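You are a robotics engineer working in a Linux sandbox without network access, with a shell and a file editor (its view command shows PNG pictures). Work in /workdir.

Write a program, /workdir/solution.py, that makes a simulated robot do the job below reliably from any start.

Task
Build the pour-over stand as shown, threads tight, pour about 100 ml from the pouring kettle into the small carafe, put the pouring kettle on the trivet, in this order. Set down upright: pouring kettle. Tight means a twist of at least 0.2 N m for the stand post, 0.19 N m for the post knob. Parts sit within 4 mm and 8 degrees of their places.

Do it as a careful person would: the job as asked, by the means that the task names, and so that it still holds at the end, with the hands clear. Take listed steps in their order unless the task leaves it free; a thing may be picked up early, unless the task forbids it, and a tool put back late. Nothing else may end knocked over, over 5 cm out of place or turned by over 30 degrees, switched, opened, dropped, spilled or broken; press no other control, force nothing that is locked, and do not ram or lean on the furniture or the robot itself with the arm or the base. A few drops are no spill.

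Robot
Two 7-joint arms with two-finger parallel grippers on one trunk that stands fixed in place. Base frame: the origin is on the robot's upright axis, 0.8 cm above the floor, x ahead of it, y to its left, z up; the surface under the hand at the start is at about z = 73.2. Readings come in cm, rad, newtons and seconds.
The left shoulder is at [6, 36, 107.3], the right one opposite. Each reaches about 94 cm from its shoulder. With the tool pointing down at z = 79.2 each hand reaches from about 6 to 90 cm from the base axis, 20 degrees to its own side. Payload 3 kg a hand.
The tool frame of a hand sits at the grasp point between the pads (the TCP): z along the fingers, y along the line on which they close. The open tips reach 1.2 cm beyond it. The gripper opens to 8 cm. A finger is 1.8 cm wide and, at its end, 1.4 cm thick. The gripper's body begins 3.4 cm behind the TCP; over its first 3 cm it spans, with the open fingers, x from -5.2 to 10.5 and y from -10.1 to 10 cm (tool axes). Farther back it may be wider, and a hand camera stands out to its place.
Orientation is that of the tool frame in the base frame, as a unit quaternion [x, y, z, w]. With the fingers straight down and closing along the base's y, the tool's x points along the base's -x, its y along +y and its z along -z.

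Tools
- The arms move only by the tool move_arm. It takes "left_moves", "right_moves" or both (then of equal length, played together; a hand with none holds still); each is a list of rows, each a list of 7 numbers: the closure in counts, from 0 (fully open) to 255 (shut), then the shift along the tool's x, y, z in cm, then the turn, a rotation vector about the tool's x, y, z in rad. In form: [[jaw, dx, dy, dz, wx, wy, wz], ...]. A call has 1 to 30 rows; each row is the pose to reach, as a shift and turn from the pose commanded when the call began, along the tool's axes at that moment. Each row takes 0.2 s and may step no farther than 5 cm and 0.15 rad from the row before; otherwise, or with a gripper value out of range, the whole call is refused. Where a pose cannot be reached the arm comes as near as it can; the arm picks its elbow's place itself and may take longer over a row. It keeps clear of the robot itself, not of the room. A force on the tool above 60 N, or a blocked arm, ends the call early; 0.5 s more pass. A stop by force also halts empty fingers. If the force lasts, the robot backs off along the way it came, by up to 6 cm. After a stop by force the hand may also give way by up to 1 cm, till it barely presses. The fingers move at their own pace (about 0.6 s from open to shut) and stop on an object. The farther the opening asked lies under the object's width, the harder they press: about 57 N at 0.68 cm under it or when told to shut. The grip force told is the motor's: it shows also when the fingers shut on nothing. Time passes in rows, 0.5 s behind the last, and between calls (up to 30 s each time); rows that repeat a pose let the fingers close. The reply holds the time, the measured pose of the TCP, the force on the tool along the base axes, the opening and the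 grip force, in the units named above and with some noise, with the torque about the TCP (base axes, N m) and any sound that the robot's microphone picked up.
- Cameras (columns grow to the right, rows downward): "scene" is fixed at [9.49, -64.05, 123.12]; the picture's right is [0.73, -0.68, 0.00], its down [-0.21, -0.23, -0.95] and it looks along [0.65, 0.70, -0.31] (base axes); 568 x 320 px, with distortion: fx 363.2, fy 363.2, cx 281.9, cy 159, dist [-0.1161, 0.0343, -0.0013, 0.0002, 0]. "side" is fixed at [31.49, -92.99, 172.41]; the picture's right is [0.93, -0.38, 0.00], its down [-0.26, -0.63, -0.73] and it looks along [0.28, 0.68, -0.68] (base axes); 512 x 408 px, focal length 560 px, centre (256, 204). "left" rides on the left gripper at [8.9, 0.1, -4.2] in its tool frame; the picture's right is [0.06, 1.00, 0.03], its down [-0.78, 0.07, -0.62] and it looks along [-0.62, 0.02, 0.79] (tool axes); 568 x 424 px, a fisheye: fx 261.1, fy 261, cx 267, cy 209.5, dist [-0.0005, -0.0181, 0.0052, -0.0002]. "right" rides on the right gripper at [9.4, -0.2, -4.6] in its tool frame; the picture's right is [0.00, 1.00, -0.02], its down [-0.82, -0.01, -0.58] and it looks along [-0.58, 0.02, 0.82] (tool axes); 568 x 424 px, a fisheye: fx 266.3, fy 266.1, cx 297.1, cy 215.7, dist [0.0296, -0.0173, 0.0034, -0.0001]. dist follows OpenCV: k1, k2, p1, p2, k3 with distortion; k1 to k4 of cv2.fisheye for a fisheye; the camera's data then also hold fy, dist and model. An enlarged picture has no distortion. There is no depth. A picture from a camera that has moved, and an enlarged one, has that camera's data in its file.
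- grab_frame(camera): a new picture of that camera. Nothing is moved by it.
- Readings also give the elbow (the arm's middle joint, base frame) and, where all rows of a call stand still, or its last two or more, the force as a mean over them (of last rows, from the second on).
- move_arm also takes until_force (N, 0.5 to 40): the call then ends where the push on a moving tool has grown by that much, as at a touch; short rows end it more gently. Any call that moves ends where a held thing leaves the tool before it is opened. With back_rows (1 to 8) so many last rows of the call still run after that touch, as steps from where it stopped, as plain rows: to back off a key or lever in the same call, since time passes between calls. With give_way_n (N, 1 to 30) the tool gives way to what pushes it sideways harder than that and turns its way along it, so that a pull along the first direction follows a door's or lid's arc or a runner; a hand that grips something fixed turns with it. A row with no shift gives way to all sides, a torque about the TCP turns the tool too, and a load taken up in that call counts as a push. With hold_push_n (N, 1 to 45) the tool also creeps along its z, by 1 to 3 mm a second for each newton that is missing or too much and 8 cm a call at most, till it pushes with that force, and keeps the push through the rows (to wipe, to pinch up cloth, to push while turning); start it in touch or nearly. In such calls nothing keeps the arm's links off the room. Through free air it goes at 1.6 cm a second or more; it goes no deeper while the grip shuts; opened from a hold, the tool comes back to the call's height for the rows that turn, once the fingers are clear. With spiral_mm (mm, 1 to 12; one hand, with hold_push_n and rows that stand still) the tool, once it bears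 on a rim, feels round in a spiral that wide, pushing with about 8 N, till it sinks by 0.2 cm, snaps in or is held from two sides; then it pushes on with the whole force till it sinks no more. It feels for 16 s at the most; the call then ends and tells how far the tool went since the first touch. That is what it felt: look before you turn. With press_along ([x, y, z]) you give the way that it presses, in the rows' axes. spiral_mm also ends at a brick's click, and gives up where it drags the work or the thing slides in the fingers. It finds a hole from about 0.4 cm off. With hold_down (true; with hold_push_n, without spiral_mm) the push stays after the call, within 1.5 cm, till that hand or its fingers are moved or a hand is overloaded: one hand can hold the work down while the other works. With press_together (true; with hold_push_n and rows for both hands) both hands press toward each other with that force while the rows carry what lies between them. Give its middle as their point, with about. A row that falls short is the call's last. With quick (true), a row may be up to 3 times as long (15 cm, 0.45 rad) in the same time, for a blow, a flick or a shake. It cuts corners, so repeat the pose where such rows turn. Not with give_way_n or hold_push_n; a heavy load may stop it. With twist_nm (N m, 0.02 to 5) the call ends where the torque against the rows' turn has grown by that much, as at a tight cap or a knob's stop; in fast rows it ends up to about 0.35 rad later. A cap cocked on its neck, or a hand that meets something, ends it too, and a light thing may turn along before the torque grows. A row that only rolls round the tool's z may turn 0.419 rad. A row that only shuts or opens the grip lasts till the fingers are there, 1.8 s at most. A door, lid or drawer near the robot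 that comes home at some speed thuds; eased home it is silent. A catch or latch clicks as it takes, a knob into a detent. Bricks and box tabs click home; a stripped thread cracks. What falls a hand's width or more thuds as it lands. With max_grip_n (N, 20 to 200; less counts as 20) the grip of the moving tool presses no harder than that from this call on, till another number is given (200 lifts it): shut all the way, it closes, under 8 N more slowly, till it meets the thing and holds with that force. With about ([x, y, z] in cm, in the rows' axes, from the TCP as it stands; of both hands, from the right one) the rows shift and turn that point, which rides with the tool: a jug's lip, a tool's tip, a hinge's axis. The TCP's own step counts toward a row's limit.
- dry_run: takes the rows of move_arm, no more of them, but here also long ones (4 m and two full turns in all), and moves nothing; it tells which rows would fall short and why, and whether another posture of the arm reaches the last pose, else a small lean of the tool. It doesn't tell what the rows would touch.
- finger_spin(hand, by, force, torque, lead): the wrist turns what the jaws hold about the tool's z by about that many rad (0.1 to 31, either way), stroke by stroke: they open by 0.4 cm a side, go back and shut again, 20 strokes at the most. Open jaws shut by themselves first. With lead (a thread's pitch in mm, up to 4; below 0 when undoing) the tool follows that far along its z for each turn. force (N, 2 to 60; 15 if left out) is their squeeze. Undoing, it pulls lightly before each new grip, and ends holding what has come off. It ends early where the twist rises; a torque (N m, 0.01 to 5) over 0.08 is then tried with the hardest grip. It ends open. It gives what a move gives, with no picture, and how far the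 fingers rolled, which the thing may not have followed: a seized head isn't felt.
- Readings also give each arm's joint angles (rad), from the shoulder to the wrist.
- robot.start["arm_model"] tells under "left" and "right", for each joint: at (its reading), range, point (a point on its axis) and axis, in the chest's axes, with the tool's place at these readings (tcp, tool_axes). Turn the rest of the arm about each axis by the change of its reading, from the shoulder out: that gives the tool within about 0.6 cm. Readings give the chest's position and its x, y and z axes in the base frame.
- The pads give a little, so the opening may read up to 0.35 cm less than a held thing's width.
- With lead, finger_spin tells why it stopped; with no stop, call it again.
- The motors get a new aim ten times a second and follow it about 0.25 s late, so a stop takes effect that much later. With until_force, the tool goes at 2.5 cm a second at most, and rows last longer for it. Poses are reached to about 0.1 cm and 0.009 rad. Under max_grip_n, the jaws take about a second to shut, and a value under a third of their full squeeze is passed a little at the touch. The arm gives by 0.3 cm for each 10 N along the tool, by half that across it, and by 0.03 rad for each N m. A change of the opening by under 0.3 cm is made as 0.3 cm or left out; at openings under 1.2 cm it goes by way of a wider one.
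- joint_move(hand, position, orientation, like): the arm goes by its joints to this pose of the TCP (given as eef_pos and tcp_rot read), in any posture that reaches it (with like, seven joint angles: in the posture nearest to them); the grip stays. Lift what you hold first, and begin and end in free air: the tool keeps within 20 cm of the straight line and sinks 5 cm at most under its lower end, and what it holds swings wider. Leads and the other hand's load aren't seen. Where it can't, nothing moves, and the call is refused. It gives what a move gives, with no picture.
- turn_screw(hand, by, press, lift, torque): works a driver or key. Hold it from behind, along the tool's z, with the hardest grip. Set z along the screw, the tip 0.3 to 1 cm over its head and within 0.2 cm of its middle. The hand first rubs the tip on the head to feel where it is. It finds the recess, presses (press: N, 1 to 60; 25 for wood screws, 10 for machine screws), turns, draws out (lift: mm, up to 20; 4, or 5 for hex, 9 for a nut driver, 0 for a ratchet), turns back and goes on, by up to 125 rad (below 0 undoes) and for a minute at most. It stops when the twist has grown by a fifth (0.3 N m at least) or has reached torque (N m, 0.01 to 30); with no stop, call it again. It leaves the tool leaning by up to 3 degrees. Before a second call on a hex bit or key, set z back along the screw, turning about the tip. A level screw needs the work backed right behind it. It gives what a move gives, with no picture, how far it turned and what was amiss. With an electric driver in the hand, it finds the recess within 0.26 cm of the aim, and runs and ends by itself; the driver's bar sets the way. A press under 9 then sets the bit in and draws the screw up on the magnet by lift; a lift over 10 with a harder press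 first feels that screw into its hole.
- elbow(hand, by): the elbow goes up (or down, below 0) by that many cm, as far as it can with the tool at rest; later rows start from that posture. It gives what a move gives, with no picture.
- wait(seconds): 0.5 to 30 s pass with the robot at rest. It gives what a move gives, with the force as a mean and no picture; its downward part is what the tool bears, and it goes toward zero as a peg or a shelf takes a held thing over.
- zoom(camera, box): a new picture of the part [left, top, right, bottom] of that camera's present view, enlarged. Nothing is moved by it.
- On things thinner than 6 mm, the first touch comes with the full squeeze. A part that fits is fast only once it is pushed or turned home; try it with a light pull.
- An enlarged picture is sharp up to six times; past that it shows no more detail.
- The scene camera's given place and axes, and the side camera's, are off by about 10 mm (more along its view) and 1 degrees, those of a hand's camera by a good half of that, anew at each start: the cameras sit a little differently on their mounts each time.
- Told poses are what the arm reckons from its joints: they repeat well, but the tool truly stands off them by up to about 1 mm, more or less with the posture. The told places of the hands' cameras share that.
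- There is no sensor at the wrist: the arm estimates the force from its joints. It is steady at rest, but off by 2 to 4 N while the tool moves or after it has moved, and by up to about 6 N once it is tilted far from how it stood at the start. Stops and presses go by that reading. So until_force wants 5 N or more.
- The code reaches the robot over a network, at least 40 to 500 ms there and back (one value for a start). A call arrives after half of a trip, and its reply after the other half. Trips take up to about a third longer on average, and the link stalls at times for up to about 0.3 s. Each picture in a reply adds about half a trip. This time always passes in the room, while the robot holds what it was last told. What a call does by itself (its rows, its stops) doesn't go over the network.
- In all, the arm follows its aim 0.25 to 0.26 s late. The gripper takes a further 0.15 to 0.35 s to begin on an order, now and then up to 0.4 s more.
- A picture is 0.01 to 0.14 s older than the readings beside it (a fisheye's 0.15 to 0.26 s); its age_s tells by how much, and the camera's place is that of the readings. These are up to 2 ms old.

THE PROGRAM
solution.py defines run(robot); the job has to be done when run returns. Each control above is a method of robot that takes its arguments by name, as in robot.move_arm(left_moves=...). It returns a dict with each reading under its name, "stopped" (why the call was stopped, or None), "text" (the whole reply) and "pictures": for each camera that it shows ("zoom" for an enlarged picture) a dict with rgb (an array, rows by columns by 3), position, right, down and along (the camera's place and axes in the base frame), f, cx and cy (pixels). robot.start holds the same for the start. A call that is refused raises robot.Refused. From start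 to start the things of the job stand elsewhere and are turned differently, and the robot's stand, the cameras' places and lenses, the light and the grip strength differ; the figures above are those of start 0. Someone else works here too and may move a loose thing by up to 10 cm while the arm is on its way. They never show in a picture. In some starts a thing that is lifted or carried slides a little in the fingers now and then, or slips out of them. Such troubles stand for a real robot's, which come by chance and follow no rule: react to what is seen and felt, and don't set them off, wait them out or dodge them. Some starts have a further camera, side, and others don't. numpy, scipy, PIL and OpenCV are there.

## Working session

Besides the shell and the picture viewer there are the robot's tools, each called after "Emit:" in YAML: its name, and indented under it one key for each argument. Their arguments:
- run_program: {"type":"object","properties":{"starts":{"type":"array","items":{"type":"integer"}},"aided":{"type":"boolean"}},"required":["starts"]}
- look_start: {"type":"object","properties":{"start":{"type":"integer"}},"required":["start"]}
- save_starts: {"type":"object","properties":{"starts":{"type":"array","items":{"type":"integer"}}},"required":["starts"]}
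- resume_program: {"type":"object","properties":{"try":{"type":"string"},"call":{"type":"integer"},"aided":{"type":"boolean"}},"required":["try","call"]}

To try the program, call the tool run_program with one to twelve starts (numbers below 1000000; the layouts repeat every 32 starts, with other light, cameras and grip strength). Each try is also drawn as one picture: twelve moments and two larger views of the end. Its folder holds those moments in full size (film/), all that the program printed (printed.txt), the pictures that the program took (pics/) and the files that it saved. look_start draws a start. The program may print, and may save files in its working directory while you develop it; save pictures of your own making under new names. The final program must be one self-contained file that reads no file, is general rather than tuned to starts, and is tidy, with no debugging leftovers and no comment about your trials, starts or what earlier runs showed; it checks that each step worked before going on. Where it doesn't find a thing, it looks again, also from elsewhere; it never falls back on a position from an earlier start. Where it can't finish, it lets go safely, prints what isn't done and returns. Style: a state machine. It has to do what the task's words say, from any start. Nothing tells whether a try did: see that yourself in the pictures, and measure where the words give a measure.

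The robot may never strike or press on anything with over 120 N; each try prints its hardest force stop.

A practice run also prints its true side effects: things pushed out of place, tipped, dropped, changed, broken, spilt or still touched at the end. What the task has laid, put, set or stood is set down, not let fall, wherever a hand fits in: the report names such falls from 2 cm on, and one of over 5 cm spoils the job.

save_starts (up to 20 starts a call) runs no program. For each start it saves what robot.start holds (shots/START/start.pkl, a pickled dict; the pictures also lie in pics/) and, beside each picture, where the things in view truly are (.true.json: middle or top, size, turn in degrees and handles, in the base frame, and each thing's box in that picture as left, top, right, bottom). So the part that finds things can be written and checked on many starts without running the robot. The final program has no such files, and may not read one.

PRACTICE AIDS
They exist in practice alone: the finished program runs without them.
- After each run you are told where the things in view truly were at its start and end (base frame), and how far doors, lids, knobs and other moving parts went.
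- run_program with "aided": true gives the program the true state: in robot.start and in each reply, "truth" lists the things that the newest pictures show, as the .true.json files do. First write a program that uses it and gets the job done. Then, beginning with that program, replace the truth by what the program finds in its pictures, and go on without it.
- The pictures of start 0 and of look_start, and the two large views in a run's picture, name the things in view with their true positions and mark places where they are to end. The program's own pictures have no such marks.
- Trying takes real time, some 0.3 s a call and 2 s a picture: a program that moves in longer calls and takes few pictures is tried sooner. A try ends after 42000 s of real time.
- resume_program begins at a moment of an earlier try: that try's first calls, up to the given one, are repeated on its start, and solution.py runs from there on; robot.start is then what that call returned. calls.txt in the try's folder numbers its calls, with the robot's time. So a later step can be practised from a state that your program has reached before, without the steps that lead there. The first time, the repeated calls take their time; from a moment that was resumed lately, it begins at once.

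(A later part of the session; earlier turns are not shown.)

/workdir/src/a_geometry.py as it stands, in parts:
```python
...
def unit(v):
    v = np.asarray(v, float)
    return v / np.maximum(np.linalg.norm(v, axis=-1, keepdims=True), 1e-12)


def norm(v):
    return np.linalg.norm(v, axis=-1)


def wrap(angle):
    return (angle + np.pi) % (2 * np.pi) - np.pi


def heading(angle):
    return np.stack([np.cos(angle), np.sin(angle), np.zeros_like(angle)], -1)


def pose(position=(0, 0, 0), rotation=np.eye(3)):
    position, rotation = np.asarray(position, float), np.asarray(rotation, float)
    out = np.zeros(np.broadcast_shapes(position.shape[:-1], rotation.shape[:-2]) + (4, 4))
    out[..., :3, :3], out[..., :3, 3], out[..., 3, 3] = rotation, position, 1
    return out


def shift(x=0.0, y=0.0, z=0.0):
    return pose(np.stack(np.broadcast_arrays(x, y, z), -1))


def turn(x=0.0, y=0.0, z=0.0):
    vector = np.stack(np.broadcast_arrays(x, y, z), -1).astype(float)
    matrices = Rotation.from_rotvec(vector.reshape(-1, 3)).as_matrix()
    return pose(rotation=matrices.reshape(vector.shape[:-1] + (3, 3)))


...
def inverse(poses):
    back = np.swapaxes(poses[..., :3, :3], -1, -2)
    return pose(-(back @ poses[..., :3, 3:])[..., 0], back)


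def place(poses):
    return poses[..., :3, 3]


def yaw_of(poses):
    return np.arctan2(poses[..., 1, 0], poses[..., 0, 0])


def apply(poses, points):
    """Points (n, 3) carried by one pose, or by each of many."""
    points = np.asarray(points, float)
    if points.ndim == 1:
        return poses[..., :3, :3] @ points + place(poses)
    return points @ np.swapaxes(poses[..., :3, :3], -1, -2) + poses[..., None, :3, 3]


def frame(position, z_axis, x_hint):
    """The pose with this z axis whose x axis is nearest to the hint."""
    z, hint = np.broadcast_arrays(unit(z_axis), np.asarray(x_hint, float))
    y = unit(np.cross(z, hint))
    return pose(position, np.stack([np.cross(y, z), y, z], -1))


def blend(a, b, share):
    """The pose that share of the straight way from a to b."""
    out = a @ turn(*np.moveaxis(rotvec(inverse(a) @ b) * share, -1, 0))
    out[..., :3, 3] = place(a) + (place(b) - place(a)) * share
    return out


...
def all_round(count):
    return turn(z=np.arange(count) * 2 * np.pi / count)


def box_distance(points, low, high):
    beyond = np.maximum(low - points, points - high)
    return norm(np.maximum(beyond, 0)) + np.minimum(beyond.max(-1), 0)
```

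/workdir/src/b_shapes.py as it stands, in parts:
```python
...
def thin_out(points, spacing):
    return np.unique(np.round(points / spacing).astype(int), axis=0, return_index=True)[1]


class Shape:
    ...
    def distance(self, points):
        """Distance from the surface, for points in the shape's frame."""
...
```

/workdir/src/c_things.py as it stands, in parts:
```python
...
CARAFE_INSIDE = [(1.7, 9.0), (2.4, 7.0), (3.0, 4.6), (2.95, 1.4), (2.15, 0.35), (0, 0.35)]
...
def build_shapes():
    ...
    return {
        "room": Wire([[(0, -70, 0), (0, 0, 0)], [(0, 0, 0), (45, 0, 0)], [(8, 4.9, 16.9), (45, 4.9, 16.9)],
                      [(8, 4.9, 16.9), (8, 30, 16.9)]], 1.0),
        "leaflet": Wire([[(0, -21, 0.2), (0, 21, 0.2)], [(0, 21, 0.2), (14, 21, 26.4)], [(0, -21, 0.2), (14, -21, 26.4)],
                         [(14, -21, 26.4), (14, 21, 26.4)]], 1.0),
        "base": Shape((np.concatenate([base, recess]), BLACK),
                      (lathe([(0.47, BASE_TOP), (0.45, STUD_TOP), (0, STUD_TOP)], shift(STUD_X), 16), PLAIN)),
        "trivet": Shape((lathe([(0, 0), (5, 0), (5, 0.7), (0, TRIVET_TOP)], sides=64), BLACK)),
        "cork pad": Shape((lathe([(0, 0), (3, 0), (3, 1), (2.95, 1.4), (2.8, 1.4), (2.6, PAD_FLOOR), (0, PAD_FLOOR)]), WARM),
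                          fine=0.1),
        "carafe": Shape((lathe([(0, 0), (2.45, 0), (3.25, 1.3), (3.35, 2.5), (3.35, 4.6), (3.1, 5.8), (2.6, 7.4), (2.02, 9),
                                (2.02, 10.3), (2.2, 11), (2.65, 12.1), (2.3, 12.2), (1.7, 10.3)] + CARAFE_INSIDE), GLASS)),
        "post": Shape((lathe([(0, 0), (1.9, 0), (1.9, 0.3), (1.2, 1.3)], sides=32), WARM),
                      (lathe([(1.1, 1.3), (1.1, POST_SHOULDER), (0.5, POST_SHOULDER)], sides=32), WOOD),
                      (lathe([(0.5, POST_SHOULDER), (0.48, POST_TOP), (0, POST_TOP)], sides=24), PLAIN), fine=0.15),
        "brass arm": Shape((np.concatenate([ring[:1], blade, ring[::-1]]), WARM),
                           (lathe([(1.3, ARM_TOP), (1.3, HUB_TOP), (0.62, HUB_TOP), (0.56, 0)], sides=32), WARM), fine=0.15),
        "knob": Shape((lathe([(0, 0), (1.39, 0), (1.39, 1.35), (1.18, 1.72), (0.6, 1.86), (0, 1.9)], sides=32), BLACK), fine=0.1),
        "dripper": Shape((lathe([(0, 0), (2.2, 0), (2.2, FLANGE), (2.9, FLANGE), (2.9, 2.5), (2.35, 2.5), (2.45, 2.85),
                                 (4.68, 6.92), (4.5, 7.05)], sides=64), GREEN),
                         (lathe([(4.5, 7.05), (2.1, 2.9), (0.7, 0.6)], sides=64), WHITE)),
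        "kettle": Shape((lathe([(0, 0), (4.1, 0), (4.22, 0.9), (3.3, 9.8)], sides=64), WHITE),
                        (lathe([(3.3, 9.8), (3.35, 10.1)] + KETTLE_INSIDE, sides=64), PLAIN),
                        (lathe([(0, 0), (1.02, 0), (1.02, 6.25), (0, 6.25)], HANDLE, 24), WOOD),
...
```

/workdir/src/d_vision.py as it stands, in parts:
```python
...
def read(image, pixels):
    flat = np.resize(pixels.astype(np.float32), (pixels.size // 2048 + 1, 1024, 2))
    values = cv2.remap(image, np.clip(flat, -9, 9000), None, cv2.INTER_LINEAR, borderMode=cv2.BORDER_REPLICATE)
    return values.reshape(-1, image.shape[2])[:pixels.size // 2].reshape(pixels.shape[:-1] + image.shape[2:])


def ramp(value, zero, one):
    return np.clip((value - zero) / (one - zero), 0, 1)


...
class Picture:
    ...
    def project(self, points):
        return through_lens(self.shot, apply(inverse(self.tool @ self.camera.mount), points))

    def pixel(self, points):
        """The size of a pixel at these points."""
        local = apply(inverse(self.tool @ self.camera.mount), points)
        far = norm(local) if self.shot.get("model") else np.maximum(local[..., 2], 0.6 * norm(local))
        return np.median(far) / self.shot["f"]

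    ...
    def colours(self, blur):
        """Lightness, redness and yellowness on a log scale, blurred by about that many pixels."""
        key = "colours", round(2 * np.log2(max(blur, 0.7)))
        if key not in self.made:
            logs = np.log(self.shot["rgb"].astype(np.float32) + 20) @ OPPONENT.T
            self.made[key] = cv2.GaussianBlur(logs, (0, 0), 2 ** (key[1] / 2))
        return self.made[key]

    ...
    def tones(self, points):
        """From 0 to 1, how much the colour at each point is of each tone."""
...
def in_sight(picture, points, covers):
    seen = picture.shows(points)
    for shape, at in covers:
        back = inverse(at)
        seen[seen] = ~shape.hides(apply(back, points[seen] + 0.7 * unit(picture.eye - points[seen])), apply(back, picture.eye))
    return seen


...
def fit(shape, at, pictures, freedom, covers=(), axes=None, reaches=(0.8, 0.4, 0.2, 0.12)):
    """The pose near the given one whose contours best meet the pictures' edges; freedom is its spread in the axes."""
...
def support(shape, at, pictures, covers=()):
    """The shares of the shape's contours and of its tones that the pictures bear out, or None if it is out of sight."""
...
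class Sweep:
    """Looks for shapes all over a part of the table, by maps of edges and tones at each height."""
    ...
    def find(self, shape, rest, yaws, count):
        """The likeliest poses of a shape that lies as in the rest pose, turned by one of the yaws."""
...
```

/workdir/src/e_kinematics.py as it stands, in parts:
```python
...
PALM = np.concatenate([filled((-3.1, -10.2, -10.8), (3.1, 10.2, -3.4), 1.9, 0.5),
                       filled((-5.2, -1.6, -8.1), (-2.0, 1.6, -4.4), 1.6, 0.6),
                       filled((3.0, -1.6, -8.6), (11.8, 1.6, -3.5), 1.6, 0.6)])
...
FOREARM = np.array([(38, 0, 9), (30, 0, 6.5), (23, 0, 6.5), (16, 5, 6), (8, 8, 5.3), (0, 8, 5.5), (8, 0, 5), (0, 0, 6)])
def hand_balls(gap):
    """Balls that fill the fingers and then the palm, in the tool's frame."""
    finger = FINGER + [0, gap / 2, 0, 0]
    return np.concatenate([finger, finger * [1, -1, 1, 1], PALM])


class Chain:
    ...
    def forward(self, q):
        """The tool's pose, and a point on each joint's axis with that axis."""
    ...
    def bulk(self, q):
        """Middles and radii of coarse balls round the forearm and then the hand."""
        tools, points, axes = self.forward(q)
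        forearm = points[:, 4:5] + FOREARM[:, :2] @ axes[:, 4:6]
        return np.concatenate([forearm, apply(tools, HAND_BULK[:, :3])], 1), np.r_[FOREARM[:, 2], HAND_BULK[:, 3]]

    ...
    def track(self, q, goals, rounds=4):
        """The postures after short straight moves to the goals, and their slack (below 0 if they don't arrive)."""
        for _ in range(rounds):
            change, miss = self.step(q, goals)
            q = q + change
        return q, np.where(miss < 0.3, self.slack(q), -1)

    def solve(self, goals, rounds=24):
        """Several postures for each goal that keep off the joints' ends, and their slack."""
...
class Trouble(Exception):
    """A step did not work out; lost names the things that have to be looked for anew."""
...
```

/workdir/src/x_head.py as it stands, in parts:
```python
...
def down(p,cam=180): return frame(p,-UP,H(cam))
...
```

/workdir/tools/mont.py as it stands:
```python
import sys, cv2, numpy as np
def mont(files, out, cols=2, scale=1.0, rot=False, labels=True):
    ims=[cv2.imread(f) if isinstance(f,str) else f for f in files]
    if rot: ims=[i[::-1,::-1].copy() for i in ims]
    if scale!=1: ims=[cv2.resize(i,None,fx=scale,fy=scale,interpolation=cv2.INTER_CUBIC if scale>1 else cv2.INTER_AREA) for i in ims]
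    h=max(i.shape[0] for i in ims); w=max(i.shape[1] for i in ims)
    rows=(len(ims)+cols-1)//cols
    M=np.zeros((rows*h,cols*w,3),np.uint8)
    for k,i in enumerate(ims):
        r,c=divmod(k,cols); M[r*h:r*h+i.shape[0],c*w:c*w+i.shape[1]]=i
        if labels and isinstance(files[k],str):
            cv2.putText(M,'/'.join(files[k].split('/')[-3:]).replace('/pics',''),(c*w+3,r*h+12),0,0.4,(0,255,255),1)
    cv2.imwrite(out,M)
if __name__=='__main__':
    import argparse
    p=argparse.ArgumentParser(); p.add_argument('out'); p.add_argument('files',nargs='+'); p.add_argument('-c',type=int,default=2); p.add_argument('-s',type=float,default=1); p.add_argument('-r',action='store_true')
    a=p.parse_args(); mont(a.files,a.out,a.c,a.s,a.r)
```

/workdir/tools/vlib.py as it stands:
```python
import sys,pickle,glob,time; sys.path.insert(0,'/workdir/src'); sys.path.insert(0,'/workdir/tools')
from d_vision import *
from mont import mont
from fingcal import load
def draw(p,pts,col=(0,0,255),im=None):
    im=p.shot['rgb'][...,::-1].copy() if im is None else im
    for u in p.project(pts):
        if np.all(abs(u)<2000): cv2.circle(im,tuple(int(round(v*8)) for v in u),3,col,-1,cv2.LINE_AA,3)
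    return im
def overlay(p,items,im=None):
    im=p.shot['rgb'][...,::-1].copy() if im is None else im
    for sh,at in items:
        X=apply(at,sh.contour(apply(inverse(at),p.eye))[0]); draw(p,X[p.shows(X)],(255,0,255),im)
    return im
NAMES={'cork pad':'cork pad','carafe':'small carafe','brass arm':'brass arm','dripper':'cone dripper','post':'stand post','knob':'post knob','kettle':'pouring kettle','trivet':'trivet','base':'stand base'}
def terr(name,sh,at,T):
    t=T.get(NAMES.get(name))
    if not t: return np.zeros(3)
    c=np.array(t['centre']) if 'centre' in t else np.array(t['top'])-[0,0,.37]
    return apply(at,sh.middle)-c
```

```bash
cd /workdir && cat > src/f_scene.py <<'EOF'
from e_kinematics import *


# ---------------------------------------------------------------- where things are

LYING_POST = shift(-9, 0, 1.9) @ turn(y=np.radians(93))
LOOSE = ["kettle", "trivet", "dripper", "brass arm", "post", "cork pad", "carafe", "knob"]


def wedge_distance(points, right_end, left_end):
    """Distance from a leaflet that leans back from its front edge at x = 0."""
    x, y, z = np.moveaxis(points, -1, 0)
    return np.max([0.47 * z - 0.88 * x, z - 26.5, right_end - y, y - left_end], 0)


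class Scene:
    """The poses of the room and of the things that rest in it."""

    def __init__(self):
        self.shapes, self.poses, self.built = build_shapes(), {}, ["base"]
        self.clutter = np.zeros((0, 3))

    @property
    def table(self):
        return self.poses["room"][2, 3]

    def solids(self, *but):
        return [(self.shapes[name], at) for name, at in self.poses.items()
                if name not in but and isinstance(self.shapes[name], Shape)]

    def move(self, name, at):
        """Sets a thing's pose; all that is built goes along with a part of the stand."""
        for other in self.built if name in self.built else ():
            if other != name:
                self.poses[other] = at @ inverse(self.poses[name]) @ self.poses[other]
        self.poses[name] = at

    def seat(self, name):
        return self.poses[PARTS[name].parent] @ PARTS[name].seat

    def clearance(self, middles, radii, but=()):
        """For each set of balls (sets, balls, 3), the least distance from the furniture and the things, up to 5 cm."""
        room = apply(inverse(self.poses["room"]), middles)
        beside_leaflet = apply(inverse(self.poses["room"]) @ self.poses["leaflet"], [0, -21, 0])[1]
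        least = np.min([box_distance(room, [5.5, 4.9, -80], [70, 200, 16.9]), box_distance(room, [36, 4.9, 0], [70, 200, 38]),
                        68 - room[..., 0], wedge_distance(room - [40, 0, 0], -200, beside_leaflet),
                        wedge_distance(apply(inverse(self.poses["leaflet"]), middles), -21, 21)], 0)
        least = np.minimum((least - radii).min(1) - 0.5, 5)
        low, high = middles.min(1), middles.max(1)
        for shape, at in self.solids(*but):
            near = box_distance(apply(at, shape.middle), low, high) < shape.radius + np.max(radii) + least
            gaps = shape.distance(apply(inverse(at), middles[near])) - radii
            least[near] = np.minimum(least[near], gaps.min(1))
        return least

    def free_places(self, name):
        """Upright poses on the bare table where a thing can be put down for a while: (places, turns, 4, 4)."""
        shape = self.shapes[name]
        spots = apply(self.poses["room"], np.mgrid[4:32:1.5, -70:-6:1.5, 0:1].reshape(3, -1).T)
        room = np.minimum(apply(inverse(self.poses["room"]), spots)[:, 0] + 1.5, 12)
        for points in [apply(at, other.hull) for other, at in self.solids(name)] + [self.clutter]:
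            room = np.minimum(room, norm(spots[:, None, :2] - points[:, :2]).min(1, initial=12))
        merit = np.where(room > max((shape.high - shape.low)[:2]) * 0.3 + 2.5, room - 0.1 * norm(spots[:, :2] - [56, 0]), -np.inf)
        chosen = []
        while len(chosen) < 4 and np.isfinite(merit.max()):
            chosen.append(spots[merit.argmax()])
            merit[norm(spots - chosen[-1]) < 12] = -np.inf
        return pose(np.reshape(chosen, (-1, 1, 3))) @ all_round(12) @ shift(-shape.middle[0])

    def stands_free(self, name, poses):
        """Which of these poses have the thing clear of all others, with its foot on the bare table."""
        hull = self.shapes[name].hull
        foot = apply(poses, hull[hull[:, 2] < 0.5])
        bare = np.array([norm(points[:, None, :2] - self.clutter[:, :2]).min(initial=9) > 1 for points in foot], bool)
        on_table = apply(inverse(self.poses["room"]), foot)[..., 0].min(1) > 1
        return bare & on_table & (self.clearance(apply(poses, hull), 0, [name]) > 1.5)

    def note_clutter(self, pictures):
        """Marks where the table is covered by something that is no thing of the job."""
        spots = apply(self.poses["room"], np.mgrid[1.5:38, -80:-1.5, 0:1].reshape(3, -1).T)
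        votes = np.zeros(len(spots))
        for picture in pictures:
            seen = in_sight(picture, spots, self.solids()) & (self.clearance(spots[:, None], 0) > 1.5)
            if seen.any():
                votes[seen] += 0.4 - picture.tones(spots[seen])[:, WARM]
        self.clutter = spots[votes > 0.5]

    def overlaps(self, name, at):
        points = apply(at, self.shapes[name].hull)
        return np.mean(self.clearance(points[:, None], 0, self.built if name in self.built else [name]) < 0.25) > 0.05

    def likeness(self, name, at, pictures, covers):
        """How well the pictures bear the pose out, with 1 for just well enough; None if it is out of sight."""
        shares = support(self.shapes[name], at, pictures, covers)
        if shares is None:
            return None
        return shares[0] / 0.45 if name == "carafe" else shares[0] * ramp(shares[1], -0.5, 0.3) / 0.66

    def refit(self, name, at, pictures, covers, reaches=(0.8, 0.4, 0.2, 0.12)):
        """A resting thing's pose, made to fit the pictures."""
        lying = abs(at[2, 2]) < 0.9
        turns = lying or name in ("base", "kettle") or (name == "brass arm" and name not in self.built)
        axes = frame(apply(at, self.shapes[name].middle), UP, at[:3, 2 if lying else 0])
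        freedom = (2, 2, 0.3 * lying, 0, 0.05 * lying, 0.2 * turns)
        return fit(self.shapes[name], at, pictures, freedom, covers, axes, reaches)

    def search(self, names, pictures, middle, span):
        """Looks for the things within the span of a point, and gives the names of those that it doesn't find."""
        sweep, missing = Sweep(pictures, middle - span, middle + span, self.table), list(names)
        for name in names:
            covers = self.solids(*(other for other in missing if other != "base" or name == "base"))
            turns = np.arange(60) * np.pi / 30
            rests = [(np.eye(4), turns if name in ("base", "kettle", "brass arm") else np.zeros(1))]
            rests += [(LYING_POST, turns)] * (name == "post")
            found = [self.refit(name, at, pictures, covers) for rest in rests for at in sweep.find(self.shapes[name], *rest, 6)]
            merit = [0 if self.overlaps(name, at) else self.likeness(name, at, pictures, covers) or 0 for at in found]
            if max(merit) >= 1:
                self.move(name, found[np.argmax(merit)])
                missing.remove(name)
        return missing
EOF
cat > src/g_planner.py <<'EOF'
from f_scene import *


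# ---------------------------------------------------------------- planning

BACK_OFF, LIFT, CARRY_HEIGHT, MOST_TILT = 7.0, 4.0, 24.5, np.radians(44)
SPOUT_TIP = np.array([SPOUT[-1][0], 0, SPOUT[-1][1]])


def strain(clearance, slack):
    """The cost of working with this much room (cm) and joint slack (rad); infinite where there is too little."""
    clearance, slack = np.minimum(clearance, 3) - 0.15, np.minimum(slack, 0.6) - 0.03
    return np.where((clearance > 0) & (slack > 0), 1 / (abs(clearance) + 0.1) + 0.25 / (abs(slack) + 0.02), np.inf)


def rise_over(name):
    """How high above its seat a thing is brought before it is set in."""
    return PARTS[name].thread + PARTS[name].entry + 3.2


class Planner:
    """Chooses grasps, postures, viewpoints and ways that keep clear of everything."""

    def __init__(self, scene, hands):
        self.scene, self.hands = scene, hands

    def other(self, hand):
        return self.hands[hand is self.hands[0]]

    def hand_room(self, tools, gap, but=()):
        """The hand's clearance at these poses; the finger tips may come close to the table."""
        balls, room = hand_balls(gap), [np.zeros(0)]
        for i in range(0, len(tools), 400):
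            middles = apply(tools[i:i + 400], balls[:, :3])
            height = middles[..., 2] - balls[:, 3] - self.scene.table
            height[:, :-len(PALM)] += 1.5 * (height[:, :-len(PALM)] > 0.2)
            room.append(np.minimum(height.min(1), self.scene.clearance(middles, balls[:, 3], but)))
        return np.concatenate(room)

    def load_room(self, name, poses, but=()):
        hull = self.scene.shapes[name].hull
        points = apply(poses, hull[thin_out(hull, 1.6)])
        return np.minimum(points[..., 2].min(1) - self.scene.table, self.scene.clearance(points, 0.3, [name, *but]))

    def arm_room(self, hand, q, alone=False):
        """The arm's clearance from the room, from the robot's body and, unless it is alone, from the other arm."""
        middles, radii = hand.chain.bulk(q)
        arm, size = middles[:, :len(FOREARM) + 3], radii[:len(FOREARM) + 3] + 0.5
        room = [self.scene.clearance(arm, size), (arm[..., 2] - size).min(1) - self.scene.table,
                (box_distance(middles[:, 2:], [-20, -44, 0], [15, 44, 118]) - radii[2:]).min(1)]
        if not alone:
            other = self.other(hand)
            (theirs,), sizes = other.chain.bulk(other.q[None])
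            if other.held:
                hull = self.scene.shapes[other.held].hull
                load = apply(other.tool @ other.hold, hull[thin_out(hull, 6)])
                theirs, sizes = np.r_[theirs, load], np.r_[sizes, np.ones(len(load))]
            room.append((norm(middles[:, :, None] - theirs) - radii[:, None] - sizes).min((1, 2)) / 2)
        return np.min(room, 0)

    def reach(self, hand, tools, gap, but=(), rise=0.0, back=0.0, alone=True):
        """Costs and postures (tools, tries) of being at these poses, with a way up and a way back from each."""
        legs = [shift(z=up * share) @ tools @ shift(z=-out * share)
                for up, out in ((rise, 0), (0, back)) if up or out for share in (0.4, 1)]
        room = self.hand_room(tools, gap, but)
        for leg in legs:
            room[room > 0.15] = np.minimum(room[room > 0.15], self.hand_room(leg[room > 0.15], gap, but))
        near = (room > 0.15) & (norm(apply(tools, [0, 0, -21]) - hand.chain.points[0]) < 82)
        cost, postures = np.full((len(tools), 6), np.inf), np.zeros((len(tools), 6, 7))
        if near.any():
            postures[near], slack = hand.chain.solve(tools[near])
            i, k = np.nonzero(slack > 0.03)
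            i, slack = np.flatnonzero(near)[i], slack[i, k]
            if len(i):
                q = postures[i, k]
                for leg in legs[1::2]:
                    slack = np.minimum(slack, hand.chain.track(q, leg[i], 5)[1])
                twist = 0.15 * abs(q[:, [2, 4]]).sum(1) + 0.03 * norm(q - hand.q)
                cost[i, k] = strain(np.minimum(room[i], self.arm_room(hand, q, alone)), slack) + twist
        return cost, postures

    def handle(self, hand, name, poses, grasps, placing):
        """Costs and postures (grasps, poses, tries) of taking a thing up from these poses, or of setting it down there."""
        part = PARTS[name]
        tools = (poses @ grasps[:, None]).reshape(-1, 4, 4)
        but, rise = ([name, part.parent], rise_over(name)) if placing else ([name], LIFT)
        cost, postures = self.reach(hand, tools, part.opening, but, rise, BACK_OFF)
        return cost.reshape(len(grasps), len(poses), -1), postures.reshape(len(grasps), len(poses), -1, 7)

    def pouring(self, yaws, tilt):
        """The kettle's poses at this tilt, with the spout's tip as low over the dripper's middle as it can be."""
        tilted = turn(y=tilt) @ pose(-SPOUT_TIP)
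        points = apply(tilted, self.scene.shapes["kettle"].hull)
        height = max(0.9 - points[norm(points[:, :2]) < 5.3, 2].min(), 2.0)
        return pose(place(self.scene.seat("dripper")) + UP * (DRIPPER_TOP + height)) @ turn(z=yaws) @ tilted

    def level_ways(self, hand, postures, starts, grasps, goals, pour, extra=0.0):
        """The best way to carry the kettle upright from one of the starts to one of the goals, and to pour or let go.
        Gives its cost, the numbers of its start and goal, and the tool's poses up to a place over the goal."""
        s, g, long_way = (v.ravel() for v in np.mgrid[:len(starts), :len(goals), :2])
        swing = wrap(yaw_of(goals[g]) - yaw_of(starts[s]))
        swing -= 2 * np.pi * np.sign(swing) * long_way
        s, g, swing = s[abs(swing) < 4.5], g[abs(swing) < 4.5], swing[abs(swing) < 4.5]
        first = shift(z=np.maximum(self.scene.table + LIFT - starts[s, 2, 3], 0)) @ starts[s] @ grasps[s]
        last = shift(z=0.0 if pour else LIFT) @ goals[g] @ grasps[s]
        high = [shift(z=self.scene.table + CARRY_HEIGHT - (end @ inverse(grasps[s]))[:, 2, 3]) @ end for end in (first, last)]
        high = [pose(unit((hand.chain.points[0] - place(top)) * [1, 1, 0]) * abs(top - end)[:, 2, 3:] * 0.25) @ top
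                for top, end in zip(high, (first, last))]
        unturned = pose(place(high[1])) @ turn(z=-swing) @ pose(rotation=high[1][:, :3, :3])
        way = [blend(first, high[0], share) for share in np.linspace(0, 1, 5)]
        for share in np.linspace(0, 1, 13)[1:]:
            between = blend(high[0], unturned, share)
            way.append(pose(place(between)) @ turn(z=swing * share) @ pose(rotation=between[:, :3, :3]))
        way += [blend(high[1], last, share) for share in np.linspace(0, 1, 5)[1:]]
        if pour:
            tail = [self.pouring(yaw_of(goals[g]), tilt) @ grasps[s] for tilt in np.linspace(0, MOST_TILT, 6)[1:]]
        else:
            tail = [goals[g] @ grasps[s] @ shift(z=-BACK_OFF * share) for share in (0, 0.5, 1)]
        tools = np.stack(way + tail, 1)
        q, slack = np.tile(postures[s, None], (1, tools.shape[1], 1)), np.ones(len(s))
        for k in range(tools.shape[1]):
            live = slack > 0.03
            if live.any():
                q[live, k], now = hand.chain.track(q[live, k - 1], tools[live, k], 3)
                slack[live] = np.minimum(slack[live], now)
        effort = 0.08 * norm(np.diff(q, axis=1)).sum(1) + np.broadcast_to(extra, (len(starts), len(goals)))[s, g]
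        hope, best = strain(3, slack) + effort, (np.inf, 0, 0, None)
        for i in np.argsort(hope)[:250]:
            if hope[i] + 0.3 < best[0]:
                loads = tools[i] @ inverse(grasps[s[i]])
                room = min(self.hand_room(tools[i], PARTS["kettle"].opening, ["kettle"]).min(),
                           self.load_room("kettle", loads[:len(way) - 4 * pour]).min(), self.arm_room(hand, q[i], True).min(),
                           self.load_room("kettle", loads, ["dripper"]).min() if pour else 3)
                if (cost := strain(room, slack[i]) + effort[i]) < best[0]:
                    best = cost, s[i], g[i], tools[i, :len(way)]
        return best

    def goals(self, name, pour):
        """The poses in which a thing may be brought to its place."""
        if pour:
            return self.pouring(np.arange(24) * np.pi / 12, 0.0)
        return shift(z=PARTS[name].thread) @ self.scene.seat(name) @ all_round(1 if name == "brass arm" else 24)

    def transfer(self, hand, name, taking, goals, extra, final, pour):
        """The cheapest way for a hand to bring a thing to one of the goals: cost, grasp, posture and the goal's number."""
        part, at = PARTS[name], self.scene.poses[name]
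        cost, postures, turns = taking
        if name == "kettle":
            g, t, k = np.unravel_index(np.argsort(cost, None), cost.shape)
            unlike = np.sort(np.unique(np.c_[g, np.round(postures[g, t, k] / 2)], axis=0, return_index=True)[1])
            g, t, k = (v[unlike][np.isfinite(cost[g, t, k][unlike])][:20] for v in (g, t, k))
            total, i, goal, _ = self.level_ways(hand, postures[g, t, k], at @ turns[t], part.grasps[g], goals, pour,
                                                cost[g, t, k, None] + extra)
            return total, part.grasps[g[i]], postures[g[i], t[i], k[i]], goal
        total = cost.min((1, 2))[:, None] + self.setting(hand, name, goals, final) + extra
        g, goal = np.unravel_index(total.argmin(), total.shape)
        t, k = np.unravel_index(cost[g].argmin(), cost.shape[1:])
        return total[g, goal], turns[t] @ part.grasps[g], postures[g, t, k], goal

    def setting(self, hand, name, goals, final):
        """The costs (grasps, goals) of setting a thing down."""
        part = PARTS[name]
        count = 1 if final and part.thread else len(part.grasps)
        cost = np.full((len(part.grasps), len(goals)), np.inf)
        cost[:count] = self.handle(hand, name, goals, part.grasps[:count], final)[0].min(2)
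        return cost

    def grasp(self, name, pour, shunned):
        """How to take a thing: the hand, the grasp, the posture, and where to put it down to take it anew, if it must be."""
        part, at = PARTS[name], self.scene.poses[name]
        turns, taking = all_round(24 if part.round else 1), {}
        for hand in self.hands:
            cost, postures = self.handle(hand, name, at @ turns, part.grasps, False)
            for its_hand, posture in shunned:
                cost += 3.0 * (its_hand is hand) * (norm(postures - posture) < 0.6)
            if np.isfinite(cost.min()):
                taking[hand] = cost + part.dislike[:, None, None], postures, turns
        goals = self.goals(name, pour)
        plans = [(*self.transfer(hand, name, taking[hand], goals, 0.0, True, pour)[:3], hand, None) for hand in taking]
        if plans and min(plan[0] for plan in plans) > 8 and len(places := self.scene.free_places(name)):
            stops = places.reshape(-1, 4, 4)
            onward = np.min([self.setting(hand, name, stops, False) + part.dislike[:, None]
                             + self.setting(hand, name, goals[::3], True).min(1)[:, None] for hand in self.hands], (0, 1))
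            if part.round:
                onward = np.repeat(onward.reshape(places.shape[:2]).min(1), places.shape[1])
            onward[~self.scene.stands_free(name, stops)] = np.inf
            for hand in taking:
                *plan, stop = self.transfer(hand, name, taking[hand], stops, onward + 3, False, False)
                plans.append((*plan, hand, places[stop // places.shape[1]] if part.round else stops[stop:stop + 1]))
        cost, grasp, posture, hand, stops = min(plans, key=lambda plan: plan[0], default=[np.inf] * 5)
        if not np.isfinite(cost):
            raise Trouble(f"no way was found to take the {name}", name)
        self.last_cost = cost  # DEV
        return hand, grasp, posture, stops

    def cheapest(self, cost, postures, tools, purpose):
        i, k = np.unravel_index(cost.argmin(), cost.shape)
        if not np.isfinite(cost[i, k]):
            raise Trouble(f"no way was found to {purpose}")
        self.last_cost = cost[i, k]  # DEV
        return tools[i], postures[i, k]

    def viewpoint(self, hand, target, distances, slopes, earlier=(), subject=()):
        """A tool pose and posture from which the camera sees the target freely, away from the earlier eyes."""
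        far, slope, bearing, roll = (v.ravel() for v in np.meshgrid(
            distances, np.radians(slopes), np.arange(18) * np.pi / 9, np.arange(4) * np.pi / 2))
        gaze = heading(bearing) * np.cos(slope)[:, None] - UP * np.sin(slope)[:, None]
        eyes = target - gaze * far[:, None]
        tools = frame(eyes, gaze, UP) @ turn(z=roll) @ turn(y=0.4) @ pose(-place(hand.camera.mount))
        cost, postures = self.reach(hand, tools, 8, alone=False)
        sight = self.scene.clearance(target + (eyes - target)[:, None] * np.linspace(0.15, 0.8, 14)[:, None], 0, subject)
        cost += 3 * ramp(sight, 4.5, 1)[:, None]
        for eye in earlier:
            cost += 2 * ramp(norm(unit(eye - target) + gaze), 0.6, 0)[:, None]
        return self.cheapest(cost, postures, tools, "look at the work")

    def backstop(self, hand):
        """A pose in which shut fingers bar the brass arm's ring from turning along with the knob."""
        bearing, slope, roll = (np.radians(v.ravel()) for v in np.meshgrid([-15, 0, 15, 30, 45], [3, 15, 27], range(-90, 91, 30)))
        tools = frame(0 * UP, heading(np.pi / 2 + bearing) * np.cos(slope)[:, None] - UP * np.sin(slope)[:, None], -UP) @ turn(z=roll)
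        corners = apply(tools, [(x, y, 1.2) for x in (-0.7, 0.7) for y in (-1.3, 1.3)])
        ahead = heading(np.pi / 2 + bearing)
        tools = pose([SPAN, 0, 0.3] - ahead * (2.95 + np.sum(corners * ahead[:, None], -1).max(1))[:, None]
                     - UP * corners[..., 2].mean(1)[:, None] * 0.5) @ tools
        palm = apply(tools, PALM[:, :3])
        swept = (np.maximum(norm(palm[..., :2]) - 11.2, 6.5 - palm[..., 2]) - PALM[:, 3]).min(1)
        tools = self.scene.seat("brass arm") @ tools
        cost, postures = self.reach(hand, tools, 0, ["brass arm"], back=BACK_OFF, alone=False)
        cost += (strain(swept + 1, 1) + abs(bearing - 0.2) + 0.5 * abs(roll))[:, None]
        return self.cheapest(cost, postures, tools, "steady the brass arm")

    def route(self, hand, goal):
        """Postures that lead to the goal posture by straight moves of the joints, through free air."""
        chain, ends = hand.chain, np.array([hand.q, goal])
        tools = chain.forward(ends)[0]
        inward = unit(([25, 0, 0] + 0.5 * chain.points[0] - place(tools)) * [1, 1, 0])
        nodes = [ends, [(turned, -0.3, 0, 1.8, 0, 1.5, ends[:, 6].mean()) for turned in (-0.5, 0, 0.5)]]
        for offset in (UP + 0.1 * inward, UP + inward, 0.3 * UP + inward, 0.5 * UP - tools[:, :3, 2]):
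            q = ends
            for far in (6, 13, 20, 28):
                q, slack = chain.track(q, pose(unit(offset) * far) @ tools, 5)
                nodes.append(q[slack > 0.03])
        nodes = np.concatenate(nodes)

        def room(q):
            poses = chain.forward(q)[0]
            least = np.minimum(self.hand_room(poses, hand.gap), self.arm_room(hand, q))
            return np.minimum(least, self.load_room(hand.held, poses @ hand.hold)) if hand.held else least

        def risk(a, b):
            length = abs(a - b) @ [70, 70, 50, 55, 25, 25, 12] + 1e-6
            q = a + (b - a) * np.linspace(0, 1, int(length / 3) + 3)[:, None]
            free, low = room(q), ramp(chain.forward(q)[0][:, 2, 3] - self.scene.table, 16, 8)
            if free.min() < min(1.0, free[0] - 0.1, free[-1] - 0.1):
                return np.inf
            return length * np.mean(0.12 * np.maximum(3.5 - free, 0) ** 2 + 0.1 * low)

        nodes = nodes[(room(nodes) > 1.0) | (np.arange(len(nodes)) < 2)]
        cost, known = 1.2 + 2 * norm(nodes[:, None] - nodes), set()
        while True:
            before = csgraph.dijkstra(cost, indices=0, return_predecessors=True)[1]
            if before[1] < 0:
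                raise Trouble(f"no free way was found for the {hand.side} arm")
            path = [1]
            while path[0]:
                path.insert(0, before[path[0]])
            unknown = [(a, b) for a, b in zip(path, path[1:]) if (a, b) not in known]
            if not unknown:
                return nodes[path]
            for a, b in unknown:
                cost[a, b] += risk(nodes[a], nodes[b])
                known.add((a, b))
EOF
python - <<'EOF'
import json,glob
for s in (12,):
    print(glob.glob(f'/workdir/shots/{s}/pics/*'))
    t=json.load(open(f'/workdir/shots/{s}/pics/000_left.true.json')); print(t if isinstance(t,dict) else [(x['name'],x.get('centre'),x['yaw']) for x in t])
EOF
```

```text
['/workdir/shots/12/pics/000_scene.png', '/workdir/shots/12/pics/000_left.json', '/workdir/shots/12/pics/000_left.png', '/workdir/shots/12/pics/000_side.true.json', '/workdir/shots/12/pics/000_scene.json', '/workdir/shots/12/pics/000_scene.true.json', '/workdir/shots/12/pics/000_right.true.json', '/workdir/shots/12/pics/000_right.png', '/workdir/shots/12/pics/000_left.true.json', '/workdir/shots/12/pics/000_side.json', '/workdir/shots/12/pics/000_right.json', '/workdir/shots/12/pics/000_side.png']
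{'time_s': 0.0, 'things': [{'name': 'cork pad', 'centre': [81.0, 20.3, 74.9], 'size': [6.0, 6.0, 1.4], 'yaw': -89.0, 'tilt': 0, 'foot_top_z': [74.2, 75.6], 'box': [264, 206, 289, 228]}, {'name': 'small carafe', 'centre': [62.2, 14.9, 80.3], 'size': [6.7, 6.5, 12.3], 'yaw': -69.0, 'tilt': 0, 'foot_top_z': [74.2, 86.5], 'box': [235, 127, 275, 181]}, {'name': 'brass arm', 'centre': [58.1, -6.2, 75.2], 'size': [13.6, 5.9, 2.0], 'yaw': -99.0, 'tilt': 0, 'foot_top_z': [74.2, 76.2], 'box': [131, 95, 195, 136]}, {'name': 'cone dripper', 'centre': [73.9, 12.5, 77.7], 'size': [9.4, 9.2, 7.1], 'yaw': -115.0, 'tilt': 0, 'foot_top_z': [74.2, 81.3], 'box': [218, 178, 263, 223]}, {'name': 'stand post', 'centre': [57.1, 26.0, 75.3], 'size': [3.8, 3.8, 17.9], 'yaw': 89.0, 'tilt': 90, 'foot_top_z': [73.0, 77.5], 'box': [306, 78, 339, 166]}, {'name': 'post knob', 'centre': [82.6, 11.6, 75.1], 'size': [2.8, 2.8, 1.9], 'yaw': 105.0, 'tilt': 0, 'foot_top_z': [74.2, 76.1]}, {'name': 'pouring kettle', 'centre': [75.4, -34.0, 79.3], 'size': [20.8, 8.4, 10.2], 'yaw': 176.0, 'tilt': 0, 'foot_top_z': [74.2, 84.4], 'handles': [[66.5, -33.4, 79.7]], 'box': [54, 146, 99, 230]}, {'name': 'trivet', 'top': [58.0, -22.3, 74.9], 'size': [9.2, 9.2], 'yaw': -174.0}, {'name': 'trivet', 'centre': [58.0, -22.3, 74.6], 'size': [10.0, 10.0, 0.8], 'yaw': -84.0, 'tilt': 0, 'foot_top_z': [74.2, 75.0], 'box': [82, 93, 125, 143]}]}
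```

```bash
cd /workdir && cat >> src/d_vision.py <<'EOF'


def water_levels(picture, empty, carafe):
    """Volumes (ml), and for each how well a calm surface at its level shows in the picture but not in the empty one."""
    heights = np.arange(0.35, 8, 0.04)
    radii = np.interp(heights, *np.transpose(CARAFE_INSIDE[-2::-1])[::-1])
    toward = picture.eye - place(carafe)
    arc = heading(np.arctan2(toward[1], toward[0]) + np.linspace(-1.1, 1.1, 31)) * radii[:, None, None]
    middles = place(carafe) + UP * heights[:, None, None]

    def drop(source, points):
        below, above = (read(source.colours(0.04 / source.pixel(points)), source.project(points + UP * z)) for z in (-0.1, 0.1))
        return (below - above) @ [1, 0, 1]

    near = drop(picture, middles + arc) - np.maximum(drop(empty, middles + arc), 0)
    far = abs(drop(picture, middles - arc) - drop(empty, middles - arc))
    merit = ramp(near, 0.02, 0.16).mean(1) * (0.4 + 0.6 * ramp(far, 0.02, 0.12).mean(1))
    return np.cumsum(np.pi * radii ** 2 * 0.04), merit
EOF
cat > tools/lev1.py <<'EOF'
from vlib import *
S=build_shapes(); R=pickle.load(open('/workdir/data/vis1.pkl','rb')); cams,_,_=load(10); cam=cams['left']; cam.mount,cam.table_colour=R[10][0]['left']
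ims=[]
for run in('013','014'):
    pics,log=pickle.load(open(f'/workdir/runs/{run}_start10/data.pkl','rb')); P=[Picture(p,cam,8) for p in pics if p['tag'][0]=='c']
    c=fit(S['cork pad'],shift(74.2,15.4,75.4),P[:1],(.5,.5,.3,0,0,0)); a=fit(S['carafe'],shift(z=1.05)@c,P[:1],(.3,.3,.01,0,0,0)); print(place(c),place(a))
    for p in P:
        v,m=water_levels(p,P[0],a); k=m.argmax(); m2=np.where(abs(v-v[k])>12,m,0); print(p.shot['tag'],'%.0f %.2f (%.0f %.2f)'%(v[k],m[k],v[m2.argmax()],m2.max()),end=' | ')
        if run=='013': ims.append(overlay(p,[(S['carafe'],a)] if p is P[0] else [])[100:,60:440])
    print()
mont(ims,'/workdir/tmp/a.png',6,.7)
EOF
cd tools && python lev1.py
```

```text
[74.39667893 15.1412612  75.64791828] [74.63052579 15.18471397 76.69821454]
c0 1 0.00 (1 0.00) | c10 155 0.02 (126 0.01) | c13 144 0.00 (128 0.00) | c16 156 0.01 (126 0.01) | c19 156 0.01 (126 0.01) | c22 34 0.05 (52 0.05) | c25 1 0.38 (66 0.10) | c28 35 0.61 (1 0.21) | c31 71 0.67 (1 0.24) | c34 106 0.86 (1 0.18) | c37 139 0.63 (4 0.13) | c40 173 0.69 (4 0.11) | c43 1 0.33 (144 0.06) | 
[74.41312356 15.16386624 75.6601459 ] [74.64633792 15.19289434 76.71045491]
c0 1 0.00 (1 0.00) | c0 1 0.34 (49 0.11) | c1 61 0.42 (1 0.37) | c2 86 0.48 (74 0.36) | c3 104 0.57 (1 0.43) | c4 122 0.63 (1 0.43) | c5 126 0.51 (1 0.42) | c6 123 0.83 (1 0.17) | c7 124 0.94 (1 0.28) | c8 124 0.93 (1 0.27) | c9 124 0.93 (1 0.26) | c10 124 0.92 (1 0.22) | c11 124 0.92 (1 0.26) | c12 124 0.84 (1 0.21) | c13 124 0.94 (1 0.26) | c14 124 0.94 (1 0.27) | c15 124 0.94 (1 0.27) | ce 124 0.94 (1 0.28) | 
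```

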